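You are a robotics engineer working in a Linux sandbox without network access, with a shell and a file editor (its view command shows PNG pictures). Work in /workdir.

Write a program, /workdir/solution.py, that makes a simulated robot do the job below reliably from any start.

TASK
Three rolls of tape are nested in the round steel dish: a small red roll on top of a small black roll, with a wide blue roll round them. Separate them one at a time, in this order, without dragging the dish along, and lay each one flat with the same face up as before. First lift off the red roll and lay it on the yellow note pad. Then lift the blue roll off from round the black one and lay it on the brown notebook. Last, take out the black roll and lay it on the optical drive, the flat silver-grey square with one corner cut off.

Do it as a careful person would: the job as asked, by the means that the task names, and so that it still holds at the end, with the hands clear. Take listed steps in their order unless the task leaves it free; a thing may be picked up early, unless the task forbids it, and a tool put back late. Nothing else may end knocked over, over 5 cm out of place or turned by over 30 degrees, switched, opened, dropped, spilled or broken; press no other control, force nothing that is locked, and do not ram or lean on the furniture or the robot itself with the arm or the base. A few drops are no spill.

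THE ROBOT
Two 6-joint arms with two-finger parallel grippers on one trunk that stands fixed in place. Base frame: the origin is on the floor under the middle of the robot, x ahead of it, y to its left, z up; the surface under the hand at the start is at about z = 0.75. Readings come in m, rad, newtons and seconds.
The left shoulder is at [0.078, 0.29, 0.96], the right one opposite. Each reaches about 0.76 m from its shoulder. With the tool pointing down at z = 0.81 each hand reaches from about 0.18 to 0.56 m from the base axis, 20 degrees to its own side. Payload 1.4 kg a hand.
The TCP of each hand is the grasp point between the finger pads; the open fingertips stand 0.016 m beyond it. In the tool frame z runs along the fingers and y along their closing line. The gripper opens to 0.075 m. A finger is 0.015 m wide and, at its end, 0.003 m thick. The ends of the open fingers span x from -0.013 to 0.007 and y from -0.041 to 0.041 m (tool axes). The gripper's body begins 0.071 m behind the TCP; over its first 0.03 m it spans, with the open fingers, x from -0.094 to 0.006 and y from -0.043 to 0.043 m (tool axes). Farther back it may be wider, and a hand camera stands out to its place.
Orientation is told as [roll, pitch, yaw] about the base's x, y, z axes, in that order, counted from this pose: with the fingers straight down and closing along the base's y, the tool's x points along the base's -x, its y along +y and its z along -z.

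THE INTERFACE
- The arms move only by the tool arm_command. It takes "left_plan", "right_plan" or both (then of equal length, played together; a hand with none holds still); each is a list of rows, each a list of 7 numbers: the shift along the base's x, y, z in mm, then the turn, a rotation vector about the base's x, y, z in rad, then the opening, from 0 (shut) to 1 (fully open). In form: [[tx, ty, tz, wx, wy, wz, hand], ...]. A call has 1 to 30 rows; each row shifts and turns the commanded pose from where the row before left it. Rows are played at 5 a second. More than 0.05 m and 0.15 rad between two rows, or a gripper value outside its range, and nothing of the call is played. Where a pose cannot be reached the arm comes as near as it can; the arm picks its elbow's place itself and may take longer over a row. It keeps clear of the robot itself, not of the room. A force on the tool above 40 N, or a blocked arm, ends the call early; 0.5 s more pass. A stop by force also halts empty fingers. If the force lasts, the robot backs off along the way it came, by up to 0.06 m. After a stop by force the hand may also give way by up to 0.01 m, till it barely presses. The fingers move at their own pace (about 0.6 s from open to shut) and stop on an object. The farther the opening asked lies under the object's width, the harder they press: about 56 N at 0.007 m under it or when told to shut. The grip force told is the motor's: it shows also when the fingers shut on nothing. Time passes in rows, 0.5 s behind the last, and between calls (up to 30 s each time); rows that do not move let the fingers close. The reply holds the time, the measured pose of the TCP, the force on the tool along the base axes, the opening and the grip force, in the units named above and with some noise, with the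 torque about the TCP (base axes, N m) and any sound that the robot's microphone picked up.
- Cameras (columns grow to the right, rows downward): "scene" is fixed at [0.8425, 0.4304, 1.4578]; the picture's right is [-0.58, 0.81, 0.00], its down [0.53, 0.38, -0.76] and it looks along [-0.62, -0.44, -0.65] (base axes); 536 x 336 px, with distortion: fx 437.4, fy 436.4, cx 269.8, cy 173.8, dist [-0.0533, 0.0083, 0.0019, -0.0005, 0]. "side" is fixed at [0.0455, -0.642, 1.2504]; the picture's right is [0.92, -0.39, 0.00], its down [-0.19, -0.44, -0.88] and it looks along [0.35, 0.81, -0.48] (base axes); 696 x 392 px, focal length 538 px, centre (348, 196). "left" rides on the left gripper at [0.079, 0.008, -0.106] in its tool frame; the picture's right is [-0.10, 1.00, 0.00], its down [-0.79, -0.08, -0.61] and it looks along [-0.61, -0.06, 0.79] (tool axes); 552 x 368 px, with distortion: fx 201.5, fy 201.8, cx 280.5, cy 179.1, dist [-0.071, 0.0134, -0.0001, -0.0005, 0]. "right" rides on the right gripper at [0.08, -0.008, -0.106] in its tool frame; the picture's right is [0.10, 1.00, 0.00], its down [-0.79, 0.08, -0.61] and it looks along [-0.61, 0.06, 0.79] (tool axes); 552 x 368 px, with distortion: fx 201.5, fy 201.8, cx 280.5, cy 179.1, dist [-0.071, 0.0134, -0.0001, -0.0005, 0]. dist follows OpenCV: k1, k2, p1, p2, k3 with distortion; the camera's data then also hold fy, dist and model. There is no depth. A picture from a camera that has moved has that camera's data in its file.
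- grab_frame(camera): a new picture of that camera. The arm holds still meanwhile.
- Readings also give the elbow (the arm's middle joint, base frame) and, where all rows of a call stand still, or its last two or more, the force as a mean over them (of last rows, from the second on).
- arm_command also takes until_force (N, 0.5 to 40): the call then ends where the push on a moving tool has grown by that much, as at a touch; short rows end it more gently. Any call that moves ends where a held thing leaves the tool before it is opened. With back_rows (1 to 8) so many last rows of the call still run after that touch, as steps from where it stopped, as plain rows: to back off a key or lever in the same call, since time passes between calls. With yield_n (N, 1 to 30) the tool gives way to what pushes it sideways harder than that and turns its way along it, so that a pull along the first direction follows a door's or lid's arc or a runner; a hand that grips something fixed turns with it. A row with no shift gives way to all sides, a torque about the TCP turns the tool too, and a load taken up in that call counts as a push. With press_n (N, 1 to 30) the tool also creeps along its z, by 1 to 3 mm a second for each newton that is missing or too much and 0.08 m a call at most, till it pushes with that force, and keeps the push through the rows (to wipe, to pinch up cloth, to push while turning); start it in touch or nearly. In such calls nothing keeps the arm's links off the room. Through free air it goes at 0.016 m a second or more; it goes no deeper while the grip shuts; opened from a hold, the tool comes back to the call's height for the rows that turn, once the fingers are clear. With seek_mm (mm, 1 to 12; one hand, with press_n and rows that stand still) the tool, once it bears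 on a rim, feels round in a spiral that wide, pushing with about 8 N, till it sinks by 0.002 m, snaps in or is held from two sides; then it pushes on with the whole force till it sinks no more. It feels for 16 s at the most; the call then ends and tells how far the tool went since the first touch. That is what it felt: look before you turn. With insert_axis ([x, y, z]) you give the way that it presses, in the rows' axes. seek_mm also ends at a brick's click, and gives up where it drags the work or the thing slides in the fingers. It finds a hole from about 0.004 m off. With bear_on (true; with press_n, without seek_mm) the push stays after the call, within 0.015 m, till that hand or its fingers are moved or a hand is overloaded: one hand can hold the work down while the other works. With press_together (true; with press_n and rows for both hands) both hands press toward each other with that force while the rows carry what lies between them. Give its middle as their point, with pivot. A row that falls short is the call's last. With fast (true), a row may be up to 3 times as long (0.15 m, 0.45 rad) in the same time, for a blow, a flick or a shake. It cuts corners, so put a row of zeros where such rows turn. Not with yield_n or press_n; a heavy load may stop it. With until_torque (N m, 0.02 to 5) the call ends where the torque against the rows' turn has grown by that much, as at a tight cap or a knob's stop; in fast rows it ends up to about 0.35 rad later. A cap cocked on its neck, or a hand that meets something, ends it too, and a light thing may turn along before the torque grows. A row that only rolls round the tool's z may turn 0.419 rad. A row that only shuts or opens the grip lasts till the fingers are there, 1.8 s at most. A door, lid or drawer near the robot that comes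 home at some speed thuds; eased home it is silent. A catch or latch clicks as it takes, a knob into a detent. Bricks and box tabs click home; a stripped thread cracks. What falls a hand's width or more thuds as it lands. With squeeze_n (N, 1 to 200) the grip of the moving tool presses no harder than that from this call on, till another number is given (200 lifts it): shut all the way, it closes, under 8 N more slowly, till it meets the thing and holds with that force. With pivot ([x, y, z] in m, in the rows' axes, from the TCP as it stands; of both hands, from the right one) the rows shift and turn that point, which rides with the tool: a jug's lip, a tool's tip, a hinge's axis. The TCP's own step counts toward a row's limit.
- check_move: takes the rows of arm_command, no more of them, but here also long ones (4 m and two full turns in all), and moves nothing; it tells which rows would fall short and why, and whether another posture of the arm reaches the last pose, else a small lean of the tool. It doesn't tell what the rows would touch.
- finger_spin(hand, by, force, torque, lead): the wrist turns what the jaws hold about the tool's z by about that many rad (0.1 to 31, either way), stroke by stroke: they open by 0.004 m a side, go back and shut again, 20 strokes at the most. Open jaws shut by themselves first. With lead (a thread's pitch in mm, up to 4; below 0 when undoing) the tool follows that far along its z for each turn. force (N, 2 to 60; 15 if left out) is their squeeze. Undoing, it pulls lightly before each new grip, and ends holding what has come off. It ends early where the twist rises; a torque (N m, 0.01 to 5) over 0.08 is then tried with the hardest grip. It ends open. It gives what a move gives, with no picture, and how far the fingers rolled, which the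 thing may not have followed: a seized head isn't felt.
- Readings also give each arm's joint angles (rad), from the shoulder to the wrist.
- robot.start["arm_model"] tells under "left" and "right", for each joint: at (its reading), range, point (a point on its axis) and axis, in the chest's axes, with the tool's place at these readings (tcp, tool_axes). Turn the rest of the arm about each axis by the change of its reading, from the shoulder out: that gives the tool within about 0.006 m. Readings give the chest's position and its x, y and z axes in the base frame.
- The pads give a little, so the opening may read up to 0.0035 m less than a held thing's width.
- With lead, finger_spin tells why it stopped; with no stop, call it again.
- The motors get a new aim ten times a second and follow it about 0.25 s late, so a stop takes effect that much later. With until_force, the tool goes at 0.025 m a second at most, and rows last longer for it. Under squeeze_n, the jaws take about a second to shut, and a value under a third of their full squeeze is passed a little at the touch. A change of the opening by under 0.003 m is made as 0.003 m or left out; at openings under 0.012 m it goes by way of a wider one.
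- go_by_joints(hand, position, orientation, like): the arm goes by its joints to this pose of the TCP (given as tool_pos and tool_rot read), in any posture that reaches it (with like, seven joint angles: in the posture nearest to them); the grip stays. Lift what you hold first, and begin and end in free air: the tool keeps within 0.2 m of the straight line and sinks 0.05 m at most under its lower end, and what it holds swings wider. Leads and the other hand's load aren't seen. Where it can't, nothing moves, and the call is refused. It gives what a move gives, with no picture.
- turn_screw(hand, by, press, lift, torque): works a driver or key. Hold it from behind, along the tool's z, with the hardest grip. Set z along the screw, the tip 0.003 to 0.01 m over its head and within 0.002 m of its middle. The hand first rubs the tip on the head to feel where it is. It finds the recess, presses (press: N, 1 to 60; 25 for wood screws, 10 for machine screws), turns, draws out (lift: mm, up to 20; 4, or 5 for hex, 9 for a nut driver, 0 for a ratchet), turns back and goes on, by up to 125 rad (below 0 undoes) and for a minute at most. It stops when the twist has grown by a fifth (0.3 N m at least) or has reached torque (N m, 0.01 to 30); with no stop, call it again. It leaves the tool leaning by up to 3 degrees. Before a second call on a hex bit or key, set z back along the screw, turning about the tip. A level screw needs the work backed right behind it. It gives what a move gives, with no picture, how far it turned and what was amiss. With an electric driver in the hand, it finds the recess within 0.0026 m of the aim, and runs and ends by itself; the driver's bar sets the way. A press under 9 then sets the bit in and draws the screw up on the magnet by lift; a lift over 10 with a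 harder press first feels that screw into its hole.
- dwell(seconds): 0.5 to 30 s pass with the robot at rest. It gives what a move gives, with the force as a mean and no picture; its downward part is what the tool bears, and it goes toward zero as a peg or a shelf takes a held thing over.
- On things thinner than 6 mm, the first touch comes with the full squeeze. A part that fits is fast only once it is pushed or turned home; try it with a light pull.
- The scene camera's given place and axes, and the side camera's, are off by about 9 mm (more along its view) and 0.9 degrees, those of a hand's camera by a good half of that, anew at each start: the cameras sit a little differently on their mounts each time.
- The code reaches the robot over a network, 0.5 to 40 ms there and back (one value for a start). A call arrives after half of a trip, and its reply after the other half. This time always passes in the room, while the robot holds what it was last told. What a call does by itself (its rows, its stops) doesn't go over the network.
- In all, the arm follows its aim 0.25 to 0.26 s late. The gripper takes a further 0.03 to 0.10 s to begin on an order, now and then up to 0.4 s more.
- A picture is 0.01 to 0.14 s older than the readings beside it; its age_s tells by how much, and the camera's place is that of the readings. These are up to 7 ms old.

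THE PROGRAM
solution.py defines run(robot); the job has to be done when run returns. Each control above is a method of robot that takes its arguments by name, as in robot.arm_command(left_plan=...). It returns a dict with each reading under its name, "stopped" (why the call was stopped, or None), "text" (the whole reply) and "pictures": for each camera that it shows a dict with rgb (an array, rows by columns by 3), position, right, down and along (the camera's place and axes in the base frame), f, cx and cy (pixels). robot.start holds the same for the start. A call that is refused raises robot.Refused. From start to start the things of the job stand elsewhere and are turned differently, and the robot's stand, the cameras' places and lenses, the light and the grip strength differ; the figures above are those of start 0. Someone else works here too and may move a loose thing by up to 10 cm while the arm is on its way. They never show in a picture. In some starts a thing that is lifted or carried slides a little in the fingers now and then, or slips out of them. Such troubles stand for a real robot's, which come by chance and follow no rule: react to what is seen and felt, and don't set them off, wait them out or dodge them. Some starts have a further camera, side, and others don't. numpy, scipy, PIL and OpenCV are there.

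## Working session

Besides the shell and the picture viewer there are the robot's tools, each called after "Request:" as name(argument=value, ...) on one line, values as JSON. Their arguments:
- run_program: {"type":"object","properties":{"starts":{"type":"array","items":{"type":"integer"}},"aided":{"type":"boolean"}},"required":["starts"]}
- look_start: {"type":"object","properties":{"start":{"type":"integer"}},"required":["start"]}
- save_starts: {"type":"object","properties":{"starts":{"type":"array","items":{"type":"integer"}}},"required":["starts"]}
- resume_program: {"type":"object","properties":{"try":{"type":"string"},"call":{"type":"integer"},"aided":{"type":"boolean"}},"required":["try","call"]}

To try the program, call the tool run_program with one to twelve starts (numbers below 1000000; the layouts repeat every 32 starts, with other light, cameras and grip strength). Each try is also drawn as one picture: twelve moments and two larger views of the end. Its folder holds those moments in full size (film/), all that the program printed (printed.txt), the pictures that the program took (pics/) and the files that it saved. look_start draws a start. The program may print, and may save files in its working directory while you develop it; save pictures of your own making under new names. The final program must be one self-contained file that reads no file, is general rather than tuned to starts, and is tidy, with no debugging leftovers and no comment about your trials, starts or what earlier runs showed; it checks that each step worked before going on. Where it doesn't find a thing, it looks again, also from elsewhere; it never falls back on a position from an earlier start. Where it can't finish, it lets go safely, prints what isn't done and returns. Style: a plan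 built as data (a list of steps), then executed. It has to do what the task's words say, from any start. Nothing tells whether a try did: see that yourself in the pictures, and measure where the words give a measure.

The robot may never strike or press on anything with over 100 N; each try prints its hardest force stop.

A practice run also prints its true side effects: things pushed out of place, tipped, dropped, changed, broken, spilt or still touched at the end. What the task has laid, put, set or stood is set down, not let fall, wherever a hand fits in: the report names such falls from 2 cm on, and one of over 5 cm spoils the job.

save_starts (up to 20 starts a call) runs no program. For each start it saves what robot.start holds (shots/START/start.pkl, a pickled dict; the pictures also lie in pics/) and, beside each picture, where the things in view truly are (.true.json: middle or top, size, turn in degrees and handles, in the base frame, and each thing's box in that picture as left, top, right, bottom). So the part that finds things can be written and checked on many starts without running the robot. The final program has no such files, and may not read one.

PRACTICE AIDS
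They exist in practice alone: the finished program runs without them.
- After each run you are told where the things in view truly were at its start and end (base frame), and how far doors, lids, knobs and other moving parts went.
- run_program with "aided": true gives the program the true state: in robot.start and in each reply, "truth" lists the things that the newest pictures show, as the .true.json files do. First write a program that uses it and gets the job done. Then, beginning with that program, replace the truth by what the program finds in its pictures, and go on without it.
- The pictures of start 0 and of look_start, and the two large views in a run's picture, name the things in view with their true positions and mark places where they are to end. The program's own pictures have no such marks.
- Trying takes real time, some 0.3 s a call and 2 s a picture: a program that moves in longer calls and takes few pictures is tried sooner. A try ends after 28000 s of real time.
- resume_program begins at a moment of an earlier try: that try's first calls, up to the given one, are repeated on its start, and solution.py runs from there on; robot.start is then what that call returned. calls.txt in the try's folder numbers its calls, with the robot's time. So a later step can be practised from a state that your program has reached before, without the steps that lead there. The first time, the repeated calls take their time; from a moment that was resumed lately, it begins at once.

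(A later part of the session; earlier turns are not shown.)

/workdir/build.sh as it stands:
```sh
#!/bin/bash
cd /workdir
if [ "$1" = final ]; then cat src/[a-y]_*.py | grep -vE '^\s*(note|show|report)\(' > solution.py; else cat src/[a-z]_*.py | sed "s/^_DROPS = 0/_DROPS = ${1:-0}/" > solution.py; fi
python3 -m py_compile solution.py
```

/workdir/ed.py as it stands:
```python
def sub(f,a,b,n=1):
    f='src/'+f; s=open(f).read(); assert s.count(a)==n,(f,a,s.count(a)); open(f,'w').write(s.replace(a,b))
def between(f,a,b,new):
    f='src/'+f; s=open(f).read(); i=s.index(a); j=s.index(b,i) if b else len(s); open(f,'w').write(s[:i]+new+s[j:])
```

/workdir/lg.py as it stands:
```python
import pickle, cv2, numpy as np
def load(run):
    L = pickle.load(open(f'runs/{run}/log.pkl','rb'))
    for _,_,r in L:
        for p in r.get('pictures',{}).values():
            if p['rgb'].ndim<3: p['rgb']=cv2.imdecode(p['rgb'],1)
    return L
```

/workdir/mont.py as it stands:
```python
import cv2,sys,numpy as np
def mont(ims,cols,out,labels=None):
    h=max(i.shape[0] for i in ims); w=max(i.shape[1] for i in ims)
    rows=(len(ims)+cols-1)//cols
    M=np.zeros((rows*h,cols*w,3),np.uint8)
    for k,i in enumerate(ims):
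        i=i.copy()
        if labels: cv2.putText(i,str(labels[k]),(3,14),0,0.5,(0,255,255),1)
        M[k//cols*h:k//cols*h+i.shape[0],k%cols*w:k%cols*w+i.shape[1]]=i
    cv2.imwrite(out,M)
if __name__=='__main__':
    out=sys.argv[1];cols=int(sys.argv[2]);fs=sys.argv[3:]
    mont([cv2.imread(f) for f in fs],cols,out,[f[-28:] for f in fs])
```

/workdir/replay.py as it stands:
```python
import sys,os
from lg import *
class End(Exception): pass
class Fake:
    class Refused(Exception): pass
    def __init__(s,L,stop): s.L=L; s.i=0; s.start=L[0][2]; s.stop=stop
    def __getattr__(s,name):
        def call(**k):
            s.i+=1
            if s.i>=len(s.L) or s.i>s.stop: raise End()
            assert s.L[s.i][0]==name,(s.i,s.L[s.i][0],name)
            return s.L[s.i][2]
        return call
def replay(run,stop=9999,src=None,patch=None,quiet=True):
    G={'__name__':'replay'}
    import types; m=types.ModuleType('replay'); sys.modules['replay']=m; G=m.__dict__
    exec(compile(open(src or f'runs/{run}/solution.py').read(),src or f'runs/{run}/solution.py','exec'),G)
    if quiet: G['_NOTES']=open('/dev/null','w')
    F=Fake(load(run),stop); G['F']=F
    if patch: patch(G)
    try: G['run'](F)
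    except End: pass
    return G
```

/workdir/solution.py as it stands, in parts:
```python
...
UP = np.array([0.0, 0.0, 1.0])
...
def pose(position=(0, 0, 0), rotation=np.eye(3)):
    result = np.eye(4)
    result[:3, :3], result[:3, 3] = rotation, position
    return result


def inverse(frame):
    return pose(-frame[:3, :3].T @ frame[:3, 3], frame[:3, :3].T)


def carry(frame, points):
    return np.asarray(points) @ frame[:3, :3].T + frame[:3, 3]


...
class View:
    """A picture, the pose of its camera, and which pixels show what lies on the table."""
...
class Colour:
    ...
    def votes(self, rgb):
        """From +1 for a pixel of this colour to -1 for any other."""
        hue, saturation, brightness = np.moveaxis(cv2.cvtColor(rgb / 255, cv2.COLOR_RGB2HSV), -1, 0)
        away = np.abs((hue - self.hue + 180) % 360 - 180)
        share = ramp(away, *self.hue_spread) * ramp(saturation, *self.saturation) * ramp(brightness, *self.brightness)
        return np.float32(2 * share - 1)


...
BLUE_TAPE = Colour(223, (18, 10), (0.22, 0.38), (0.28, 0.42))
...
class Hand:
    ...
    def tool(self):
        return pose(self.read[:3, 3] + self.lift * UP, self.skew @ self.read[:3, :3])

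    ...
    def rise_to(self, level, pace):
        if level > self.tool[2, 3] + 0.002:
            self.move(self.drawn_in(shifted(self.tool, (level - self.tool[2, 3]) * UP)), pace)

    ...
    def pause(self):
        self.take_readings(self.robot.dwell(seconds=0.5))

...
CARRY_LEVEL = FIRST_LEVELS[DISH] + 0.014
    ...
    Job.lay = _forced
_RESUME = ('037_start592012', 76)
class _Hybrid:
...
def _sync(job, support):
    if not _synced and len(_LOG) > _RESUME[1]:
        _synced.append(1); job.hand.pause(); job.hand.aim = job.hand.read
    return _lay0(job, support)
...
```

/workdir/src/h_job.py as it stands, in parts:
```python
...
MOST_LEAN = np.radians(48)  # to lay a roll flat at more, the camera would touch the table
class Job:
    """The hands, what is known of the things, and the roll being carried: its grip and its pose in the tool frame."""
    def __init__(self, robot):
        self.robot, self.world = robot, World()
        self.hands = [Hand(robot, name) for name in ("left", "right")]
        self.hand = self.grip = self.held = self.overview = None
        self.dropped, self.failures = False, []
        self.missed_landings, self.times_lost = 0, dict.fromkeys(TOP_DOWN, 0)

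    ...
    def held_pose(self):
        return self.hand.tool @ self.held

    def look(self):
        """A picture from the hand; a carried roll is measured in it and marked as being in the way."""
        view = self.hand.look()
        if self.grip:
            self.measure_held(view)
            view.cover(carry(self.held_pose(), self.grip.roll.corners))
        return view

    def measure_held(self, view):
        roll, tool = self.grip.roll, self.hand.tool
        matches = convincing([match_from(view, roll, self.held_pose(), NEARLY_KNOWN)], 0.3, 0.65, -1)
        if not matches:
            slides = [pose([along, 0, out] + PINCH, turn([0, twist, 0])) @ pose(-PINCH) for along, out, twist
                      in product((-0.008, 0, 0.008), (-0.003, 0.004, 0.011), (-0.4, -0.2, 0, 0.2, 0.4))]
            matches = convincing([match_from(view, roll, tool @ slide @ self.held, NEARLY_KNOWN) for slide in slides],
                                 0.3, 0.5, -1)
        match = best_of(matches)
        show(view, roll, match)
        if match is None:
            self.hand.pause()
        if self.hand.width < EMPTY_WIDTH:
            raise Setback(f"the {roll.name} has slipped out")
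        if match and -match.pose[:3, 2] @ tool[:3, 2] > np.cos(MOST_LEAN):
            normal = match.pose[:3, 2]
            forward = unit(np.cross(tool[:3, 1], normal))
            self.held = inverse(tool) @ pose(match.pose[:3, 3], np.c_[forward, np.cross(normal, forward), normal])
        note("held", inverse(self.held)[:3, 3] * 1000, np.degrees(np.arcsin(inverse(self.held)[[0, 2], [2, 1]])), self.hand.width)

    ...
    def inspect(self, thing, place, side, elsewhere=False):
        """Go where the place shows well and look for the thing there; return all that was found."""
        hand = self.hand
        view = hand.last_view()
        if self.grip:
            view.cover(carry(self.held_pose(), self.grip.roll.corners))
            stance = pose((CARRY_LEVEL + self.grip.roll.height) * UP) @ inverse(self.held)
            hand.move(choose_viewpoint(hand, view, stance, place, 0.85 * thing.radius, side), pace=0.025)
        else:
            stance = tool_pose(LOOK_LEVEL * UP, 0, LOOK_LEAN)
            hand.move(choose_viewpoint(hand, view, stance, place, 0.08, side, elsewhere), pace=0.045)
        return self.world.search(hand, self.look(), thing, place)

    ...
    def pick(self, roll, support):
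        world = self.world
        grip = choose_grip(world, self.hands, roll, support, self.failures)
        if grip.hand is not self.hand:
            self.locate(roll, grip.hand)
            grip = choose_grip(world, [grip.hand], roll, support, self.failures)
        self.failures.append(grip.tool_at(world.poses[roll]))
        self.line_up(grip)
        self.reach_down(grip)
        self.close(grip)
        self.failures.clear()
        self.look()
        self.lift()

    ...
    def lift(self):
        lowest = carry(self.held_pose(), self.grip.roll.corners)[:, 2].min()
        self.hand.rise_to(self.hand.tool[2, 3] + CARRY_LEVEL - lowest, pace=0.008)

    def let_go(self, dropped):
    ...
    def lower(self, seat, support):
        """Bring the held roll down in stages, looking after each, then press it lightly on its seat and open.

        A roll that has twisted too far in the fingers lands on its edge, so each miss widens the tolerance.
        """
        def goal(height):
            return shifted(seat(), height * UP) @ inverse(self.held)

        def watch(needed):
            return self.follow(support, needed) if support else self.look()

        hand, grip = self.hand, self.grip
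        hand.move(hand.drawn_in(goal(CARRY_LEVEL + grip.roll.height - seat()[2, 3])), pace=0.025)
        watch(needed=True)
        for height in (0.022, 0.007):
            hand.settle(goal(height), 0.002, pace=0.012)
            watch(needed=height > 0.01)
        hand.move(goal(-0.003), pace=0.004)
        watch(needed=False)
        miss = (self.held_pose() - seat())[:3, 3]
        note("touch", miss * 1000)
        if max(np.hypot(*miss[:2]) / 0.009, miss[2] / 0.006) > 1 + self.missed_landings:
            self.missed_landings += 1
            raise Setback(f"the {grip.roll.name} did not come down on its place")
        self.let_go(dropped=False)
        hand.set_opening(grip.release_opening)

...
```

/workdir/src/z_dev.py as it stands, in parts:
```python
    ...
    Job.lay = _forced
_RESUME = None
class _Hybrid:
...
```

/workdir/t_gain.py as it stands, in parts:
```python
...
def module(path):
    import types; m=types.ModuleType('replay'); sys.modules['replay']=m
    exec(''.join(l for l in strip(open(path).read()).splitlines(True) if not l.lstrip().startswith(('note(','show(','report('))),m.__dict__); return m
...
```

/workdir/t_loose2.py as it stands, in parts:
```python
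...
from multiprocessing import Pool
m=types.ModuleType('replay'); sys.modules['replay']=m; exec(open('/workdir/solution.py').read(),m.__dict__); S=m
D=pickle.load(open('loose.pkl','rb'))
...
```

```bash
cd /workdir && awk '$1>=76 && $1<215' runs/042_start592012/notes.txt | grep -E 'touch|seat|SETBACK|aside|brown|!!|on blue' | cut -c1-150 | head -60; awk '$1>=76 && $1<100' runs/042_start592012/notes.txt | grep -E ' at ' | cut -c1-150; python3 - <<'E'
from lg import *
from mont import mont
L=load('042_start592012'); ks=[i for i,x in enumerate(L) if i>76 and x[0]=='grab_frame'][:6]
mont([np.ascontiguousarray(list(L[i][2]['pictures'].values())[0]['rgb'][:260,:,::-1]) for i in ks],3,'v/m.png',ks)
for i in [i for i,x in enumerate(L) if i>76 and x[0]=='grab_frame'][:26]:
    t=L[i][2]['truth']; t=t['things'] if isinstance(t,dict) else t
    print(i,[np.round(x['centre'],3).tolist() for x in t if x['name']=='masking tape'],end='; ')
E
```

```text
80   see brown notebook [0.94 0.61 0.6 ]
80 seat [ 0.  0. 25.] 3.138
83   see brown notebook [0.76 0.83 0.93]
89   see brown notebook [0.61 0.68 0.94]
95   see brown notebook [0.6  0.65 0.92]
98   see brown notebook [0.58 0.66 0.9 ]
98 touch [13.57  4.93 17.12]
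98 SETBACK the blue roll did not come down on its place
103   see brown notebook [0.56 0.77 0.83]
103 seat [ 0.  0. 25.] 0
106   see brown notebook [0.91 0.54 0.8 ]
111   see brown notebook [0.66 0.71 0.63]
117   see brown notebook [0.68 0.65 0.66]
120   see brown notebook [0.7  0.64 0.64]
120 touch [17.5   1.85 15.  ]
120 SETBACK the blue roll did not come down on its place
125   see brown notebook [0.8  0.71 0.63]
125 seat [-11.37  -3.85  25.  ] 5.585
128   see brown notebook [0.75 0.84 0.92]
134   see brown notebook [0.72 0.81 0.91]
140   see brown notebook [0.7  0.78 0.92]
143   see brown notebook [0.7  0.79 0.92]
143 touch [16.37 12.07 29.2 ]
143 SETBACK the blue roll did not come down on its place
148   see brown notebook [1.   0.87 0.89]
148 seat [-11.38  -3.81  25.  ] 5.585
151   see brown notebook [0.73 0.85 0.92]
157   see brown notebook [0.71 0.79 0.92]
163   see brown notebook [0.72 0.75 0.93]
166   see brown notebook [0.7  0.78 0.92]
166 touch [16.37  9.9  28.85]
166 SETBACK the blue roll did not come down on its place
171   see brown notebook [1.   0.86 0.89]
171 seat [-11.38  -3.81  25.  ] 5.585
174   see brown notebook [0.74 0.86 0.92]
180   see brown notebook [0.71 0.79 0.93]
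186   see brown notebook [0.71 0.78 0.92]
189   see brown notebook [0.72 0.75 0.92]
189 touch [13.66  9.81 29.76]
195   see brown notebook None
197   see brown notebook None
201   see brown notebook None
203   see brown notebook [0.9  0.54 0.75]
207   see brown notebook [0.72 0.82 0.92]
209   see brown notebook [0.3  0.62 0.82]
211   see brown notebook [0.34 0.82 0.85]
213   see brown notebook [0.75 0.81 0.83]
213 on blue roll [-76.1   44.44  43.35]
213 SETBACK no hand gets at the blue roll
80     at [0.683, -0.092, 0.758] tilt 0 err [ 2.3 -1.5  1. ] r lift -1.5 skew [-1.12 -0.04] sd [1.4 0.5 0.8] elbow 1.03
83     at [0.679, -0.088, 0.758] tilt 0 err [-1.9  2.5  1. ] r lift -2.4 skew [-0.76 -0.16] sd [0.6 0.4 0.5] elbow 0.89
89     at [0.68, -0.088, 0.758] tilt 0 err [-1.2  2.4  1. ] r lift -2.7 skew [-0.72 -0.15] sd [0.7 0.4 0.5] elbow 0.94
95     at [0.678, -0.088, 0.758] tilt 0 err [-3.4  2.   1. ] r lift -2.4 skew [-0.73 -0.15] sd [0.8 0.4 0.5] elbow 0.94
98     at [0.677, -0.088, 0.758] tilt 0 err [-3.8  2.   1. ] r lift -2.2 skew [-0.7  -0.17] sd [0.7 0.4 0.5] elbow 0.97
79 [[0.666, -0.12, 0.795]]; 82 [[0.631, -0.026, 0.813]]; 88 [[0.623, -0.018, 0.788]]; 94 [[0.634, -0.012, 0.785]]; 97 [[0.637, -0.01, 0.784]]; 102 [[0.665, -0.115, 0.796]]; 105 [[0.681, -0.132, 0.822]]; 110 [[0.678, -0.132, 0.786]]; 116 [[0.685, -0.127, 0.782]]; 119 [[0.689, -0.126, 0.779]]; 124 [[0.681, -0.247, 0.793]]; 127 [[0.593, -0.064, 0.812]]; 133 [[0.592, -0.053, 0.804]]; 139 [[0.596, -0.047, 0.797]]; 142 [[0.599, -0.045, 0.795]]; 147 [[0.669, -0.121, 0.814]]; 150 [[0.589, -0.063, 0.815]]; 156 [[0.593, -0.052, 0.802]]; 162 [[0.595, -0.049, 0.797]]; 165 [[0.6, -0.047, 0.795]]; 170 [[0.669, -0.12, 0.814]]; 173 [[0.59, -0.063, 0.818]]; 179 [[0.592, -0.053, 0.802]]; 185 [[0.594, -0.049, 0.797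]]; 188 [[0.596, -0.048, 0.797]]; 195 [[0.599, -0.05, 0.793]]; 
```

View /workdir/v/m.png

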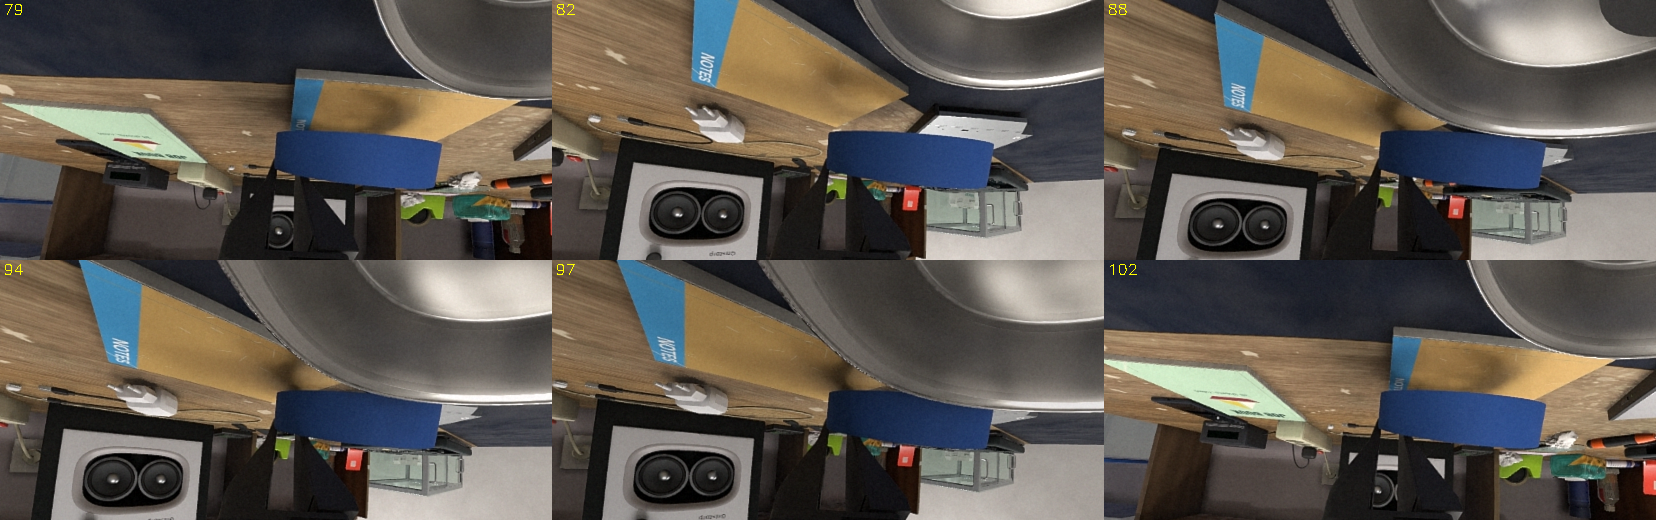

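```bash
cd /workdir && python3 - <<'E'
from t_gain import *
S=module('solution.py'); L=load('037_start592012')
p=L[78][2]['pictures']['right']; v=S.View(p).rgb; ys,xs=np.nonzero(S.BLUE_TAPE.votes(v)[100:220]>0); print('twin run: blue roll at column',np.median(xs))
v=np.float32(cv2.imread('runs/036_start592012/pics/121_right.png')[...,::-1]); ys,xs=np.nonzero(S.BLUE_TAPE.votes(v)[100:220]>0); print('failed run: blue roll at column',np.median(xs))
E
sed -i 's/job.hand.aim = job.hand.read$/job.hand.aim = job.hand.read; job.grip = replace(job.grip, side=-job.grip.side); job.held = inverse(job.grip.hold)/' solution.py && tail -6 solution.py
```

```text
twin run: blue roll at column 167.0
failed run: blue roll at column 380.0
_look = Job.look; _synced = []
def _sync(job, support):
    if not _synced and len(_LOG) > _RESUME[1]:
        _synced.append(1); job.hand.pause(); job.hand.aim = job.hand.read; job.grip = replace(job.grip, side=-job.grip.side); job.held = inverse(job.grip.hold)
    return _lay0(job, support)
_lay0 = Job.lay; Job.lay = _sync
```

Request:
resume_program(try="036_start592012", call=99, aided=true)

```text
start 592012: the program ran to its end; ended at 455 s after 188 calls; force stops 0; side effects: none; picture: runs/043_start592012/film.png
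truly, at the start (base frame, m): insulating tape middle [0.511, -0.09, 0.792], turned -90.0 degrees; sticky notes middle [0.483, -0.318, 0.755], turned 80.0 degrees; masking tape middle [0.511, -0.09, 0.776], turned -90.0 degrees; brown notebook middle [0.681, -0.09, 0.753], turned 0.0 degrees; insulating tape middle [0.511, -0.09, 0.773], turned -90.0 degrees; optical drive middle [0.643, 0.116, 0.756], turned 36.0 degrees; steel parts dish middle [0.511, -0.09, 0.771], turned -90.0 degrees; brown notebook cover middle [0.681, -0.09, 0.758], turned to -0.0 degrees (shut 0.0, open 180.0)
truly, at the end (base frame, m): insulating tape middle [0.484, -0.319, 0.769], turned -118.0 degrees; sticky notes middle [0.483, -0.318, 0.755], turned 80.0 degrees; masking tape middle [0.677, -0.087, 0.771], turned -124.0 degrees; brown notebook middle [0.681, -0.09, 0.753], turned 0.0 degrees; insulating tape middle [0.647, 0.115, 0.772], turned -63.0 degrees; optical drive middle [0.643, 0.116, 0.756], turned 36.0 degrees
truly, parts that move: brown notebook cover turns from 0 (shut) to 180 (open) degrees: -0 at the start, -0 to -0 on the way, -0 at the end; green notebook cover turns from 0 (shut) to 180 (open) degrees: -0 at the start, -0 to -0 on the way, -0 at the end
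Setback in 'lay the blue roll on the brown notebook': the right arm stopped: stopped in row 9 (right hand): the held thing left the tool; the commanded pose is now the measured one
```

```bash
cd /workdir && awk '$1>=76' runs/043_start592012/notes.txt | grep -E 'touch|seat|SETBACK|aside|grip|!!|on blue|loose' | cut -c1-150 | head -40
```

```text
78    !! 159.7 ['stopped in row 9 (right hand): the held thing left the tool; the commanded pose is now the measured one']
78 SETBACK the right arm stopped: stopped in row 9 (right hand): the held thing left the tool; the commanded pose is now the measured one
82     loose 0 0 [(0.4, [0.19, 0.46, 0.87])]
84     loose 1 1 [(0.75, [0.19, 0.47, 0.86])]
84 on blue roll [-127.98   98.58   38.58]
84 grip blue roll left side -1 lean 20 swing -15 depth 0.015 cost 45.48
89     loose 0 0 [(0.74, [0.21, 0.46, 0.86]), (0.31, [-0.97, -0.18, -0.13])]
91     loose 2 1 [(0.84, [0.2, 0.47, 0.86])]
91 grip blue roll left side -1 lean 25 swing -15 depth 0.015 cost 46.64
94     loose 1 1 [(0.84, [0.19, 0.48, 0.86])]
99     loose 1 1 [(0.71, [0.19, 0.47, 0.86])]
104     loose 1 1 [(0.74, [0.19, 0.48, 0.86])]
109     loose 1 1 [(0.75, [0.19, 0.47, 0.86])]
114     loose 1 1 [(0.74, [0.19, 0.48, 0.86])]
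119     loose 1 1 [(0.72, [0.19, 0.47, 0.86])]
123     loose 1 1 [(0.57, [0.19, 0.47, 0.86])]
129 aside [0.47, 0.1, 0.775]
142 touch [ 1.03 -0.63 -1.61]
150 on blue roll [-210.52  181.62   17.  ]
150 grip blue roll right side 1 lean 45 swing 0 depth 0.015 cost 23.75
154 grip blue roll right side 1 lean 45 swing 0 depth 0.015 cost 21.35
191 seat [-3.    2.65 25.  ] 2.456
205 touch [-1.65  1.13  0.15]
211 on blue roll [-3.41  4.22 25.  ]
216 grip black roll left side 0 lean 40 swing 0 depth 0.014 cost 10.96
219 grip black roll left side 0 lean 40 swing 0 depth 0.014 cost 10.94
235 seat [ 0.  0. 19.] 0
246 touch [ 4.03 -1.2   0.41]
257 on blue roll [-3.79  3.74 25.  ]
```

Request:
resume_program(try="036_start592012", call=103, aided=true)

```text
start 592012: the program ran to its end; ended at 377 s after 150 calls; force stops 0; side effects: none; picture: runs/044_start592012/film.png
truly, at the start (base frame, m): insulating tape middle [0.511, -0.09, 0.792], turned -90.0 degrees; sticky notes middle [0.483, -0.318, 0.755], turned 80.0 degrees; masking tape middle [0.511, -0.09, 0.776], turned -90.0 degrees; brown notebook middle [0.681, -0.09, 0.753], turned 0.0 degrees; insulating tape middle [0.511, -0.09, 0.773], turned -90.0 degrees; optical drive middle [0.643, 0.116, 0.756], turned 36.0 degrees; steel parts dish middle [0.511, -0.09, 0.771], turned -90.0 degrees; brown notebook cover middle [0.681, -0.09, 0.758], turned to -0.0 degrees (shut 0.0, open 180.0)
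truly, at the end (base frame, m): insulating tape middle [0.484, -0.319, 0.769], turned -118.0 degrees; sticky notes middle [0.483, -0.318, 0.755], turned 80.0 degrees; masking tape middle [0.685, -0.085, 0.771], turned -176.0 degrees; brown notebook middle [0.682, -0.09, 0.753], turned 0.0 degrees; insulating tape middle [0.645, 0.116, 0.772], turned -64.0 degrees; optical drive middle [0.643, 0.116, 0.756], turned 36.0 degrees
truly, parts that move: brown notebook cover turns from 0 (shut) to 180 (open) degrees: -0 at the start, -0 to -0 on the way, -0 at the end; green notebook cover turns from 0 (shut) to 180 (open) degrees: -0 at the start, -0 to -0 on the way, -0 at the end
Setback in 'lay the blue roll on the brown notebook': the blue roll did not come down on its place
Setback in 'lay the blue roll on the brown notebook': the blue roll did not come down on its place
Setback in 'lay the blue roll on the brown notebook': the blue roll did not come down on its place
```

```bash
cd /workdir && awk '$1>=76' runs/044_start592012/notes.txt | grep -E 'touch|seat|SETBACK|aside|grip|!!|on blue|loose' | cut -c1-150 | head -20; python3 - <<'E'
from t_gain import *
S=module('solution.py'); L=load('044_start592012')
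ks=[i for i,x in enumerate(L) if i>76 and x[0]=='grab_frame'][:22]
for i in ks:
    t=L[i][2]['truth']; t=t['things'] if isinstance(t,dict) else t
    r=[x[2] for x in L[:i] if 'right_force' in x[2]][-1]
    print(i,[np.round(x['centre'],3).tolist() for x in t if x['name']=='masking tape'],r['right_tool_pos'],r['right_tool_rot'],r['right_force'],r['right_width'])
print([x for x in t if x['name']=='masking tape'])
E
```

```text
80 seat [ 0.  0. 25.] 4.988
95 touch [13.23  2.31 18.79]
95 SETBACK the blue roll did not come down on its place
100 seat [ 0.  0. 25.] 4.988
117 touch [13.78  3.63 18.09]
117 SETBACK the blue roll did not come down on its place
122 seat [ 0.  0. 25.] 4.988
140 touch [11.83  3.63 18.43]
140 SETBACK the blue roll did not come down on its place
145 seat [ 0.  0. 25.] 4.988
163 touch [14.16  3.1  17.26]
169 on blue roll [13.48  6.44 25.  ]
174 grip black roll left side 0 lean 35 swing 0 depth 0.014 cost 9.561
178 grip black roll left side 0 lean 40 swing 0 depth 0.014 cost 10.94
197 seat [ 0.  0. 19.] 1.162
208 touch [1.04 0.28 0.82]
219 on blue roll [11.72  5.26 25.  ]
79 [[0.667, -0.09, 0.803]] [0.6662, -0.1368, 0.8258] [0.002, -0.772, -0.084] [1.2, 0.5, -0.9] 0.0149
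82 [[0.676, -0.097, 0.818]] [0.6675, -0.1404, 0.8399] [0.014, -0.794, -0.221] [-0.9, -0.7, -1.8] 0.0149
85 [[0.671, -0.09, 0.786]] [0.6637, -0.1327, 0.8074] [0.007, -0.778, -0.209] [1.1, 0.5, 0.6] 0.0149
91 [[0.681, -0.086, 0.784]] [0.6715, -0.1305, 0.8036] [0.042, -0.827, -0.239] [4.1, 1.6, 0.8] 0.0149
94 [[0.684, -0.086, 0.783]] [0.6744, -0.1319, 0.8016] [0.05, -0.836, -0.249] [1.5, 1.5, 5.3] 0.0149
99 [[0.669, -0.092, 0.803]] [0.6677, -0.1386, 0.8259] [0.003, -0.771, -0.085] [7.9, 3.5, -1.8] 0.0149
102 [[0.679, -0.098, 0.824]] [0.6704, -0.1407, 0.8456] [0.022, -0.796, -0.229] [-2.8, -2.3, -1.6] 0.0149
107 [[0.673, -0.088, 0.786]] [0.6654, -0.1323, 0.8073] [0.014, -0.784, -0.215] [-0.6, 0.4, -2.2] 0.0149
113 [[0.68, -0.086, 0.784]] [0.6714, -0.1306, 0.8029] [0.04, -0.813, -0.232] [-6.0, -2.4, 4.0] 0.0149
116 [[0.686, -0.084, 0.783]] [0.677, -0.1306, 0.8014] [0.059, -0.833, -0.248] [-4.4, -1.4, 4.0] 0.0149
121 [[0.67, -0.092, 0.804]] [0.6689, -0.1389, 0.8264] [0.002, -0.773, -0.089] [6.6, 2.6, -2.7] 0.0149
124 [[0.678, -0.096, 0.822]] [0.6693, -0.1387, 0.8434] [0.014, -0.793, -0.222] [-5.0, -1.9, -0.8] 0.0149
130 [[0.675, -0.088, 0.785]] [0.6669, -0.1312, 0.8073] [0.018, -0.787, -0.214] [7.3, 2.4, -2.0] 0.0149
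136 [[0.682, -0.085, 0.784]] [0.6729, -0.1284, 0.8038] [0.045, -0.817, -0.235] [7.0, 2.1, 0.8] 0.0149
139 [[0.684, -0.085, 0.783]] [0.6748, -0.1276, 0.8017] [0.056, -0.829, -0.243] [-4.7, -1.4, 4.7] 0.0149
144 [[0.671, -0.089, 0.805]] [0.6702, -0.1358, 0.8272] [0.012, -0.775, -0.086] [5.1, 2.4, -2.8] 0.0149
147 [[0.679, -0.097, 0.822]] [0.6706, -0.1398, 0.844] [0.016, -0.792, -0.22] [-4.3, -2.1, -2.5] 0.0149
153 [[0.675, -0.087, 0.785]] [0.6671, -0.1315, 0.8068] [0.019, -0.79, -0.22] [2.3, 1.2, -2.8] 0.0149
159 [[0.681, -0.086, 0.784]] [0.6721, -0.1307, 0.8026] [0.037, -0.813, -0.234] [-7.3, -2.2, 4.0] 0.0149
162 [[0.687, -0.084, 0.783]] [0.6777, -0.1294, 0.8009] [0.056, -0.838, -0.248] [-6.7, -2.1, 4.2] 0.0149
169 [[0.685, -0.085, 0.771]] [0.507, -0.1271, 0.8823] [0.005, -0.281, 1.101] [5.8, 1.5, 1.2] 0.0747
172 [[0.685, -0.085, 0.771]] [0.465, -0.057, 0.887] [0.009, -0.271, 0.618] [5.4, 1.7, 0.8] 0.0747
[{'name': 'masking tape', 'centre': [0.685, -0.085, 0.771], 'size': [0.112, 0.112, 0.025], 'yaw': -176.0, 'tilt': 0, 'foot_top_z': [0.758, 0.783]}]
```

```bash
cd /workdir && python3 - <<'E'
from ed import *
sub('h_job.py','''        if match and -match.pose[:3, 2] @ tool[:3, 2] > np.cos(MOST_LEAN):
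            normal = match.pose[:3, 2]
''','''        self.held_in_view = match is not None and -match.pose[:3, 2] @ tool[:3, 2] > np.cos(MOST_LEAN)
        if self.held_in_view:
            normal = match.pose[:3, 2]
''')
sub('h_job.py','''    def look(self):
''','''    def droop(self):
        """How much lower than it was last measured the held roll may hang."""
        return 0.0 if self.held_in_view else 0.02

    def look(self):
''')
sub('h_job.py','stance = pose((CARRY_LEVEL + self.grip.roll.height) * UP) @ inverse(self.held)','stance = pose((CARRY_LEVEL + self.droop() + self.grip.roll.height) * UP) @ inverse(self.held)')
sub('h_job.py','''        self.failures.clear()
        self.look()
''','''        self.failures.clear()
''')
sub('h_job.py','''        lowest = carry(self.held_pose(), self.grip.roll.corners)[:, 2].min()
        self.hand.rise_to(self.hand.tool[2, 3] + CARRY_LEVEL - lowest, pace=0.008)
''','''        """Raise the held roll clear of the dish, and farther if it has slid in the fingers on the way."""
        for _ in range(2):
            self.look()
            lowest = carry(self.held_pose(), self.grip.roll.corners)[:, 2].min() - self.droop()
            self.hand.rise_to(self.hand.tool[2, 3] + CARRY_LEVEL - lowest, pace=0.008)
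''')
sub('h_job.py','goal(CARRY_LEVEL + grip.roll.height - seat()[2, 3])','goal(CARRY_LEVEL + self.droop() + grip.roll.height - seat()[2, 3])')
sub('h_job.py','''        if max(np.hypot(*miss[:2]) / 0.009, miss[2] / 0.006) > 1 + self.missed_landings:
''','''        slack = self.droop() + 0.006 * self.missed_landings
        if np.hypot(*miss[:2]) > 0.009 + slack or miss[2] > 0.006 + slack:
''')
sub('h_job.py','''        A roll that has twisted too far in the fingers lands on its edge, so each miss widens the tolerance.
''','''        A roll that has twisted in the fingers may land on its edge and get no lower, so each miss adds slack.
''')
sub('h_job.py','self.dropped, self.failures = False, []','self.held_in_view, self.dropped, self.failures = False, False, []')
E
./build.sh; cat > hybrid.py <<'E'
s=open('/workdir/solution.py').read()
s=s.replace("_RESUME = None","_RESUME = ('037_start592012', 76)")
s+='''
_synced = []; _lift0 = Job.lift
def _lift(job):
    if len(_LOG) > _RESUME[1]: return _lift0(job)
    job.look()
    lowest = carry(job.held_pose(), job.grip.roll.corners)[:, 2].min()
    job.hand.rise_to(job.hand.tool[2, 3] + CARRY_LEVEL - lowest, pace=0.008)
    if len(_LOG) > _RESUME[1]:
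        job.hand.pause(); job.hand.aim = job.hand.read; job.grip = replace(job.grip, side=-job.grip.side); job.held = inverse(job.grip.hold)
        _lift0(job)
Job.lift = _lift
'''
open('/workdir/solution.py','w').write(s)
E
python3 hybrid.py
python3 - <<'E'
import glob,re,collections
c=collections.Counter()
for f in glob.glob('/workdir/runs/02[2-8]*/notes.txt'):
    L=open(f).read().split('\n')
    for a,b in zip(L,L[1:]):
        if re.match(r'\d+ held',b) and ' see ' in a: c[a.split()[2],'None' in a]+=1
print(c)
E
```

```text
Counter({('red', False): 447, ('blue', False): 356, ('black', False): 345, ('blue', True): 1})
```

Request:
resume_program(try="036_start592012", call=99, aided=true)

```text
start 592012: the program ran to its end; ended at 338 s after 120 calls; force stops 0; side effects: none; picture: runs/045_start592012/film.png
truly, at the start (base frame, m): insulating tape middle [0.511, -0.09, 0.792], turned -90.0 degrees; sticky notes middle [0.483, -0.318, 0.755], turned 80.0 degrees; masking tape middle [0.511, -0.09, 0.776], turned -90.0 degrees; brown notebook middle [0.681, -0.09, 0.753], turned 0.0 degrees; insulating tape middle [0.511, -0.09, 0.773], turned -90.0 degrees; optical drive middle [0.643, 0.116, 0.756], turned 36.0 degrees; steel parts dish middle [0.511, -0.09, 0.771], turned -90.0 degrees; brown notebook cover middle [0.681, -0.09, 0.758], turned to -0.0 degrees (shut 0.0, open 180.0)
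truly, at the end (base frame, m): insulating tape middle [0.484, -0.319, 0.769], turned -118.0 degrees; sticky notes middle [0.483, -0.318, 0.755], turned 80.0 degrees; masking tape middle [0.673, -0.091, 0.771], turned -102.0 degrees; brown notebook middle [0.681, -0.09, 0.753], turned 0.0 degrees; insulating tape middle [0.646, 0.116, 0.772], turned -67.0 degrees; optical drive middle [0.643, 0.116, 0.756], turned 36.0 degrees
truly, parts that move: brown notebook cover turns from 0 (shut) to 180 (open) degrees: -0 at the start, -0 to -0 on the way, -0 at the end; green notebook cover turns from 0 (shut) to 180 (open) degrees: -0 at the start, -0 to -0 on the way, -0 at the end
Setback in 'lay the blue roll on the brown notebook': the right arm stopped: stopped in row 8 (right hand): the held thing left the tool; the commanded pose is now the measured one
```

```bash
cd /workdir && ls && cat build.sh && wc -l src/*.py && cat runs/045_start592012/notes.txt | tail -120
```

```text
__pycache__
an1.pkl
an1.py
build.sh
cam.py
cols.py
dbg.py
ed.py
fing.pkl
fing1.py
fing2.py
fing_fit.pkl
gain.pkl
hybrid.py
kin.py
lg.py
lo.py
loose.pkl
mont.py
ortho.py
pics
probe2.py
replay.py
runs
shots
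sm.py
solution.py
solution_025.py
solution_031.py
solution_035.py
src
src_v1
start0
t1.py
t_61.py
t_cmp.py
t_err.py
t_exp.py
t_gain.py
t_gain2.py
t_gain3.py
t_ik.py
t_light.py
t_light2.py
t_loose.py
t_loose2.py
t_nb.py
t_nb2.py
t_nb3.py
t_pad.py
t_plan.py
t_scene.py
t_tilt.py
t_wb.py
t_wb2.py
tab.py
v
wb.pkl
#!/bin/bash
cd /workdir
if [ "$1" = final ]; then cat src/[a-y]_*.py | grep -vE '^\s*(note|show|report)\(' > solution.py; else cat src/[a-z]_*.py | sed "s/^_DROPS = 0/_DROPS = ${1:-0}/" > solution.py; fi
python3 -m py_compile solution.py
   90 src/a_base.py
  131 src/c_view.py
  280 src/d_things.py
  275 src/e_hand.py
  159 src/f_world.py
  142 src/g_grips.py
  359 src/h_job.py
  111 src/z_dev.py
 1547 total
128   see brown notebook [0.47 0.71 0.87]
128     at [0.681, -0.088, 0.758] tilt 0 err [-0.5  2.2  1. ] r lift -2.3 skew [-0.61 -0.16] sd [1.  0.4 0.6] elbow 0.92
130   see blue roll [0.75 0.77 0.51]
130 held [-5.8  46.68  2.17] [42.54  0.03] 0.0155
130   see brown notebook [0.35 0.65 0.87]
130     at [0.68, -0.09, 0.758] tilt 0 err [-1.3 -0.   1. ] r lift -2.0 skew [-0.67 -0.18] sd [0.9 0.4 0.5] elbow 0.92
132   see blue roll [0.75 0.77 0.45]
132 held [-5.04 46.28  1.94] [42.57  0.02] 0.0155
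132   see brown notebook [0.28 0.68 0.9 ]
132     at [0.679, -0.09, 0.758] tilt 0 err [-2.2 -0.4  1. ] r lift -1.7 skew [-0.78 -0.16] sd [0.9 0.4 0.5] elbow 0.95
132 touch [2.31 1.84 0.02]
138   see black roll [1.   0.99 0.95]
138     at [0.504, -0.09, 0.783] tilt 0 err [-2.4  0.7  0.5] r lift -3.3 skew [-0.73 -0.15] sd [1.2 0.8 0.8] elbow 1.03
138   see blue roll [1.   0.9  0.91]
138     at [0.672, -0.09, 0.783] tilt 0 err [-1.   1.3 -0.5] r lift -2.3 skew [-0.6  -0.52] sd [1.3 0.4 0.3] elbow 1.03
138   see steel dish [0.96 0.92 0.6 ]
138     at [0.509, -0.089, 0.792] tilt 0 err [-2.   0.8 -0. ] r lift -3.0 skew [-0.6  -0.45] sd [0.9 0.5 0.5] elbow 1.03
138   see brown notebook [0.46 0.78 0.91]
138     at [0.678, -0.09, 0.758] tilt 0 err [-2.9  0.4  1. ] r lift -3.0 skew [-0.48 -0.4 ] sd [1.6 0.5 0.4] elbow 1.03
138 on blue roll [-6.07 -0.04 25.  ]
141   see black roll [1.   0.99 0.95]
141     at [0.503, -0.089, 0.783] tilt 0 err [-2.8  2.1  0.5] r lift -4.0 skew [-0.5  -0.24] sd [1.2 0.7 0.6] elbow 1.12
141   see blue roll [0.74 0.8  0.91]
141     at [0.67, -0.09, 0.783] tilt 0 err [-2.8  1.3 -0.5] r lift -3.7 skew [-0.69 -0.32] sd [1.8 0.5 0.3] elbow 1.12
141   see steel dish [0.94 0.94 0.58]
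141     at [0.508, -0.088, 0.792] tilt 0 err [-2.7  1.9 -0. ] r lift -3.8 skew [-0.65 -0.29] sd [1.  0.5 0.5] elbow 1.12
141   see brown notebook [0.23 0.91 0.96]
141     at [0.677, -0.088, 0.758] tilt 0 err [-4.2  1.8  1. ] r lift -3.8 skew [-0.66 -0.25] sd [1.8 0.7 0.5] elbow 1.12
141   see optical drive [1.   0.93 0.97]
141     at [0.641, 0.119, 0.763] tilt 0 err [-1.9  2.7  0.5] r lift -1.9 skew [-0.33 -0.12] sd [1.9 0.4 0.4] elbow 1.12
143   see black roll [1.   0.98 0.95]
143     at [0.504, -0.091, 0.783] tilt 0 err [-1.5 -0.   0.5] r lift -3.1 skew [-0.3  -0.11] sd [1.  0.6 0.6] elbow 1.00
143   see blue roll [0.62 0.83 0.9 ]
143     at [0.672, -0.092, 0.783] tilt 0 err [-1.1 -1.4 -0.5] r lift -2.7 skew [-0.25 -0.43] sd [1.6 0.5 0.4] elbow 1.00
143   see steel dish [1.   0.95 0.61]
143     at [0.51, -0.09, 0.792] tilt 0 err [-0.9 -0.2 -0. ] r lift -2.8 skew [-0.38 -0.4 ] sd [0.9 0.5 0.5] elbow 1.00
143   see brown notebook [0.37 0.93 0.92]
143     at [0.679, -0.091, 0.758] tilt 0 err [-1.8 -1.2  1. ] r lift -2.4 skew [-0.29 -0.44] sd [1.6 0.6 0.5] elbow 1.00
143 on black roll [-232.57  -89.61   20.  ]
143 grip black roll left side 0 lean 35 swing 0 depth 0.014 cost 9.56
146   see black roll [1.   0.98 0.94]
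146     at [0.505, -0.083, 0.783] tilt 0 err [-0.9  7.6  0.5] l lift 1.4 skew [-1.01 -3.52] sd [2.5 0.7 0.7] elbow 0.97
146   see blue roll [0.56 0.82 0.87]
146     at [0.672, -0.085, 0.783] tilt 0 err [-0.9  5.8 -0.5] l lift 1.2 skew [-1.26 -3.74] sd [2.4 0.6 0.5] elbow 0.97
146   see steel dish [1.   0.88 0.64]
146     at [0.511, -0.083, 0.792] tilt 0 err [-0.1  7.2 -0. ] l lift 1.7 skew [-1.05 -3.81] sd [1.6 0.4 0.4] elbow 0.97
146   see brown notebook [0.27 0.93 0.75]
146     at [0.679, -0.085, 0.758] tilt 0 err [-2.1  5.   1. ] l lift 1.6 skew [-1.15 -3.77] sd [2.1 0.5 0.5] elbow 0.97
146   see optical drive [0.89 0.86 1.  ]
146     at [0.645, 0.121, 0.763] tilt 0 err [2.  5.3 0.5] l lift 2.8 skew [-1.22 -3.93] sd [1.8 0.4 0.4] elbow 0.97
146 grip black roll left side 0 lean 40 swing 0 depth 0.014 cost 10.94
149   see black roll [1.   0.98 0.96]
149     at [0.509, -0.084, 0.783] tilt 0 err [3.3 6.8 0.5] l lift 5.5 skew [-1.69 -3.42] sd [0.5 0.4 0.4] elbow 1.18
154   see black roll [1.   0.95 0.93]
154     at [0.51, -0.084, 0.783] tilt 0 err [4.4 7.3 0.5] l lift 5.2 skew [-1.7  -3.37] sd [0.3 0.3 0.3] elbow 1.19
154 miss [1.78 0.01 2.33]
155 down [-1.42 -1.41 -1.45]
160   see black roll [1.   0.88 0.9 ]
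160     at [0.51, -0.084, 0.783] tilt 0 err [4.5 6.9 0.5] l lift 5.4 skew [-1.73 -3.37] sd [0.2 0.3 0.3] elbow 1.19
160 down [-0.28  0.49  0.62]
162 shut 0.0601
163   see black roll [1.   0.88 0.88]
163 held [-7.26  0.02  1.3 ] [39.15 -0.11] 0.0601
165   see black roll [1.  0.9 0.8]
165 held [-6.6   0.    1.16] [39.77 -0.16] 0.0601
167   see black roll [1.   0.86 0.8 ]
167 held [-6.86 -0.03  1.24] [40.18 -0.2 ] 0.0601
167   see steel dish [0.72 0.81 0.71]
167     at [0.516, -0.081, 0.792] tilt 0 err [ 4.7  9.4 -0. ] l lift 5.7 skew [-1.61 -3.38] sd [1.5 0.4 0.4] elbow 1.34
167   see optical drive [1.   0.88 0.98]
167     at [0.65, 0.124, 0.763] tilt 0 err [6.6 7.7 0.5] l lift 7.5 skew [-1.68 -3.52] sd [0.9 0.3 0.3] elbow 1.34
167 seat [ 0.  0. 19.] 0
169   see black roll [1.   0.85 0.88]
169 held [-6.87 -0.03  1.24] [40.18 -0.2 ] 0.0601
169   see optical drive [0.79 0.93 0.99]
169     at [0.648, 0.121, 0.763] tilt 0 err [5.3 4.5 0.5] l lift 8.6 skew [-0.88 -3.62] sd [0.4 0.2 0.4] elbow 0.93
171   see black roll [1.   0.88 0.75]
171 held [-7.19 -0.01  1.31] [39.51 -0.11] 0.0601
171   see optical drive [0.74 0.83 0.92]
171     at [0.647, 0.119, 0.763] tilt 0 err [4.5 3.3 0.5] l lift 8.4 skew [-0.82 -3.69] sd [0.3 0.2 0.3] elbow 0.94
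176   see black roll [1.   0.89 0.73]
176 held [-7.11  0.02  1.29] [39.28 -0.15] 0.0601
176   see optical drive [0.7  0.86 0.83]
176     at [0.648, 0.119, 0.763] tilt 0 err [4.8 2.7 0.5] l lift 7.8 skew [-0.82 -3.68] sd [0.3 0.2 0.3] elbow 0.94
178   see black roll [1.   0.88 0.76]
178 held [-6.82  0.    1.24] [40.2  -0.22] 0.0601
178   see optical drive [0.7  0.83 0.87]
178     at [0.647, 0.118, 0.763] tilt 0 err [4.  2.2 0.5] l lift 8.4 skew [-0.83 -3.75] sd [0.3 0.2 0.3] elbow 0.94
178 touch [ 1.93 -0.16  0.62]
184   see black roll [1.   0.97 0.94]
184     at [0.646, 0.12, 0.782] tilt 0 err [-0.1  3.6  0.5] l lift 1.9 skew [-0.92 -2.93] sd [2.2 0.6 0.5] elbow 0.92
184   see steel dish [0.61 0.89 0.64]
184     at [0.511, -0.085, 0.792] tilt 0 err [-0.5  5.4 -0. ] l lift 1.5 skew [-0.8  -3.04] sd [2.1 0.4 0.7] elbow 0.92
184   see optical drive [0.94 0.91 0.99]
184     at [0.645, 0.119, 0.763] tilt 0 err [2.1 3.3 0.5] l lift 2.0 skew [-1.13 -3.47] sd [1.6 0.3 0.4] elbow 0.92
184 on black roll [ 0.88 -0.19 19.  ]
187   see black roll [1.   0.88 0.87]
187     at [0.644, 0.121, 0.782] tilt 0 err [-2.   5.4  0.5] l lift 1.9 skew [-1.17 -3.04] sd [2.4 0.7 0.6] elbow 1.26
187   see blue roll [1.   0.8  0.82]
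187     at [0.672, -0.085, 0.783] tilt 0 err [-1.5  5.8 -0.5] l lift 1.1 skew [-1.33 -3.46] sd [2.1 0.4 0.4] elbow 1.26
187   see steel dish [0.82 0.9  0.59]
187     at [0.51, -0.082, 0.792] tilt 0 err [-1.1  7.7 -0. ] l lift 0.8 skew [-1.32 -3.44] sd [1.9 0.5 0.5] elbow 1.26
187   see optical drive [0.55 0.82 0.98]
187     at [0.643, 0.121, 0.763] tilt 0 err [0.4 5.3 0.5] l lift 0.9 skew [-1.25 -3.54] sd [2.1 0.5 0.5] elbow 1.26
189   see black roll [1.   0.87 0.87]
189     at [0.644, 0.124, 0.782] tilt 0 err [-2.   7.8  0.5] l lift 1.1 skew [-1.2 -3.2] sd [2.3 0.6 0.5] elbow 1.23
189   see steel dish [0.82 0.9  0.58]
189     at [0.511, -0.08, 0.792] tilt 0 err [ 0.5  9.7 -0. ] l lift 0.9 skew [-1.29 -3.36] sd [1.9 0.5 0.5] elbow 1.23
189   see brown notebook [0.25 0.95 0.65]
189     at [0.679, -0.082, 0.758] tilt 0 err [-1.8  8.4  1. ] l lift 0.9 skew [-1.35 -3.53] sd [2.4 0.6 0.5] elbow 1.23
189   see optical drive [0.57 0.78 0.98]
189     at [0.644, 0.124, 0.763] tilt 0 err [1.  7.8 0.5] l lift 1.0 skew [-1.18 -3.62] sd [2.5 0.5 0.6] elbow 1.23
189 on blue roll [-6.89 -0.2  25.  ]
194   see red roll [1.   0.87 0.94]
194     at [0.484, -0.317, 0.779] tilt 0 err [-0.3  2.2  0.5] r lift -2.6 skew [ 0.04 -0.5 ] sd [1.4 0.9 0.9] elbow 1.51
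194   see steel dish [1.   0.88 0.4 ]
194     at [0.51, -0.09, 0.792] tilt 0 err [-1.3 -0.2 -0. ] r lift -2.2 skew [-0.24 -0.21] sd [1.6 0.3 0.5] elbow 1.51
194   see yellow note pad [0.68 0.99 1.  ]
194     at [0.483, -0.317, 0.76] tilt 0 err [ 0.1  1.4 -0. ] r lift -0.8 skew [-0.45 -0.2 ] sd [1.  0.5 0.6] elbow 1.51
194 on red roll [ 0.68 -0.09 19.  ]
```

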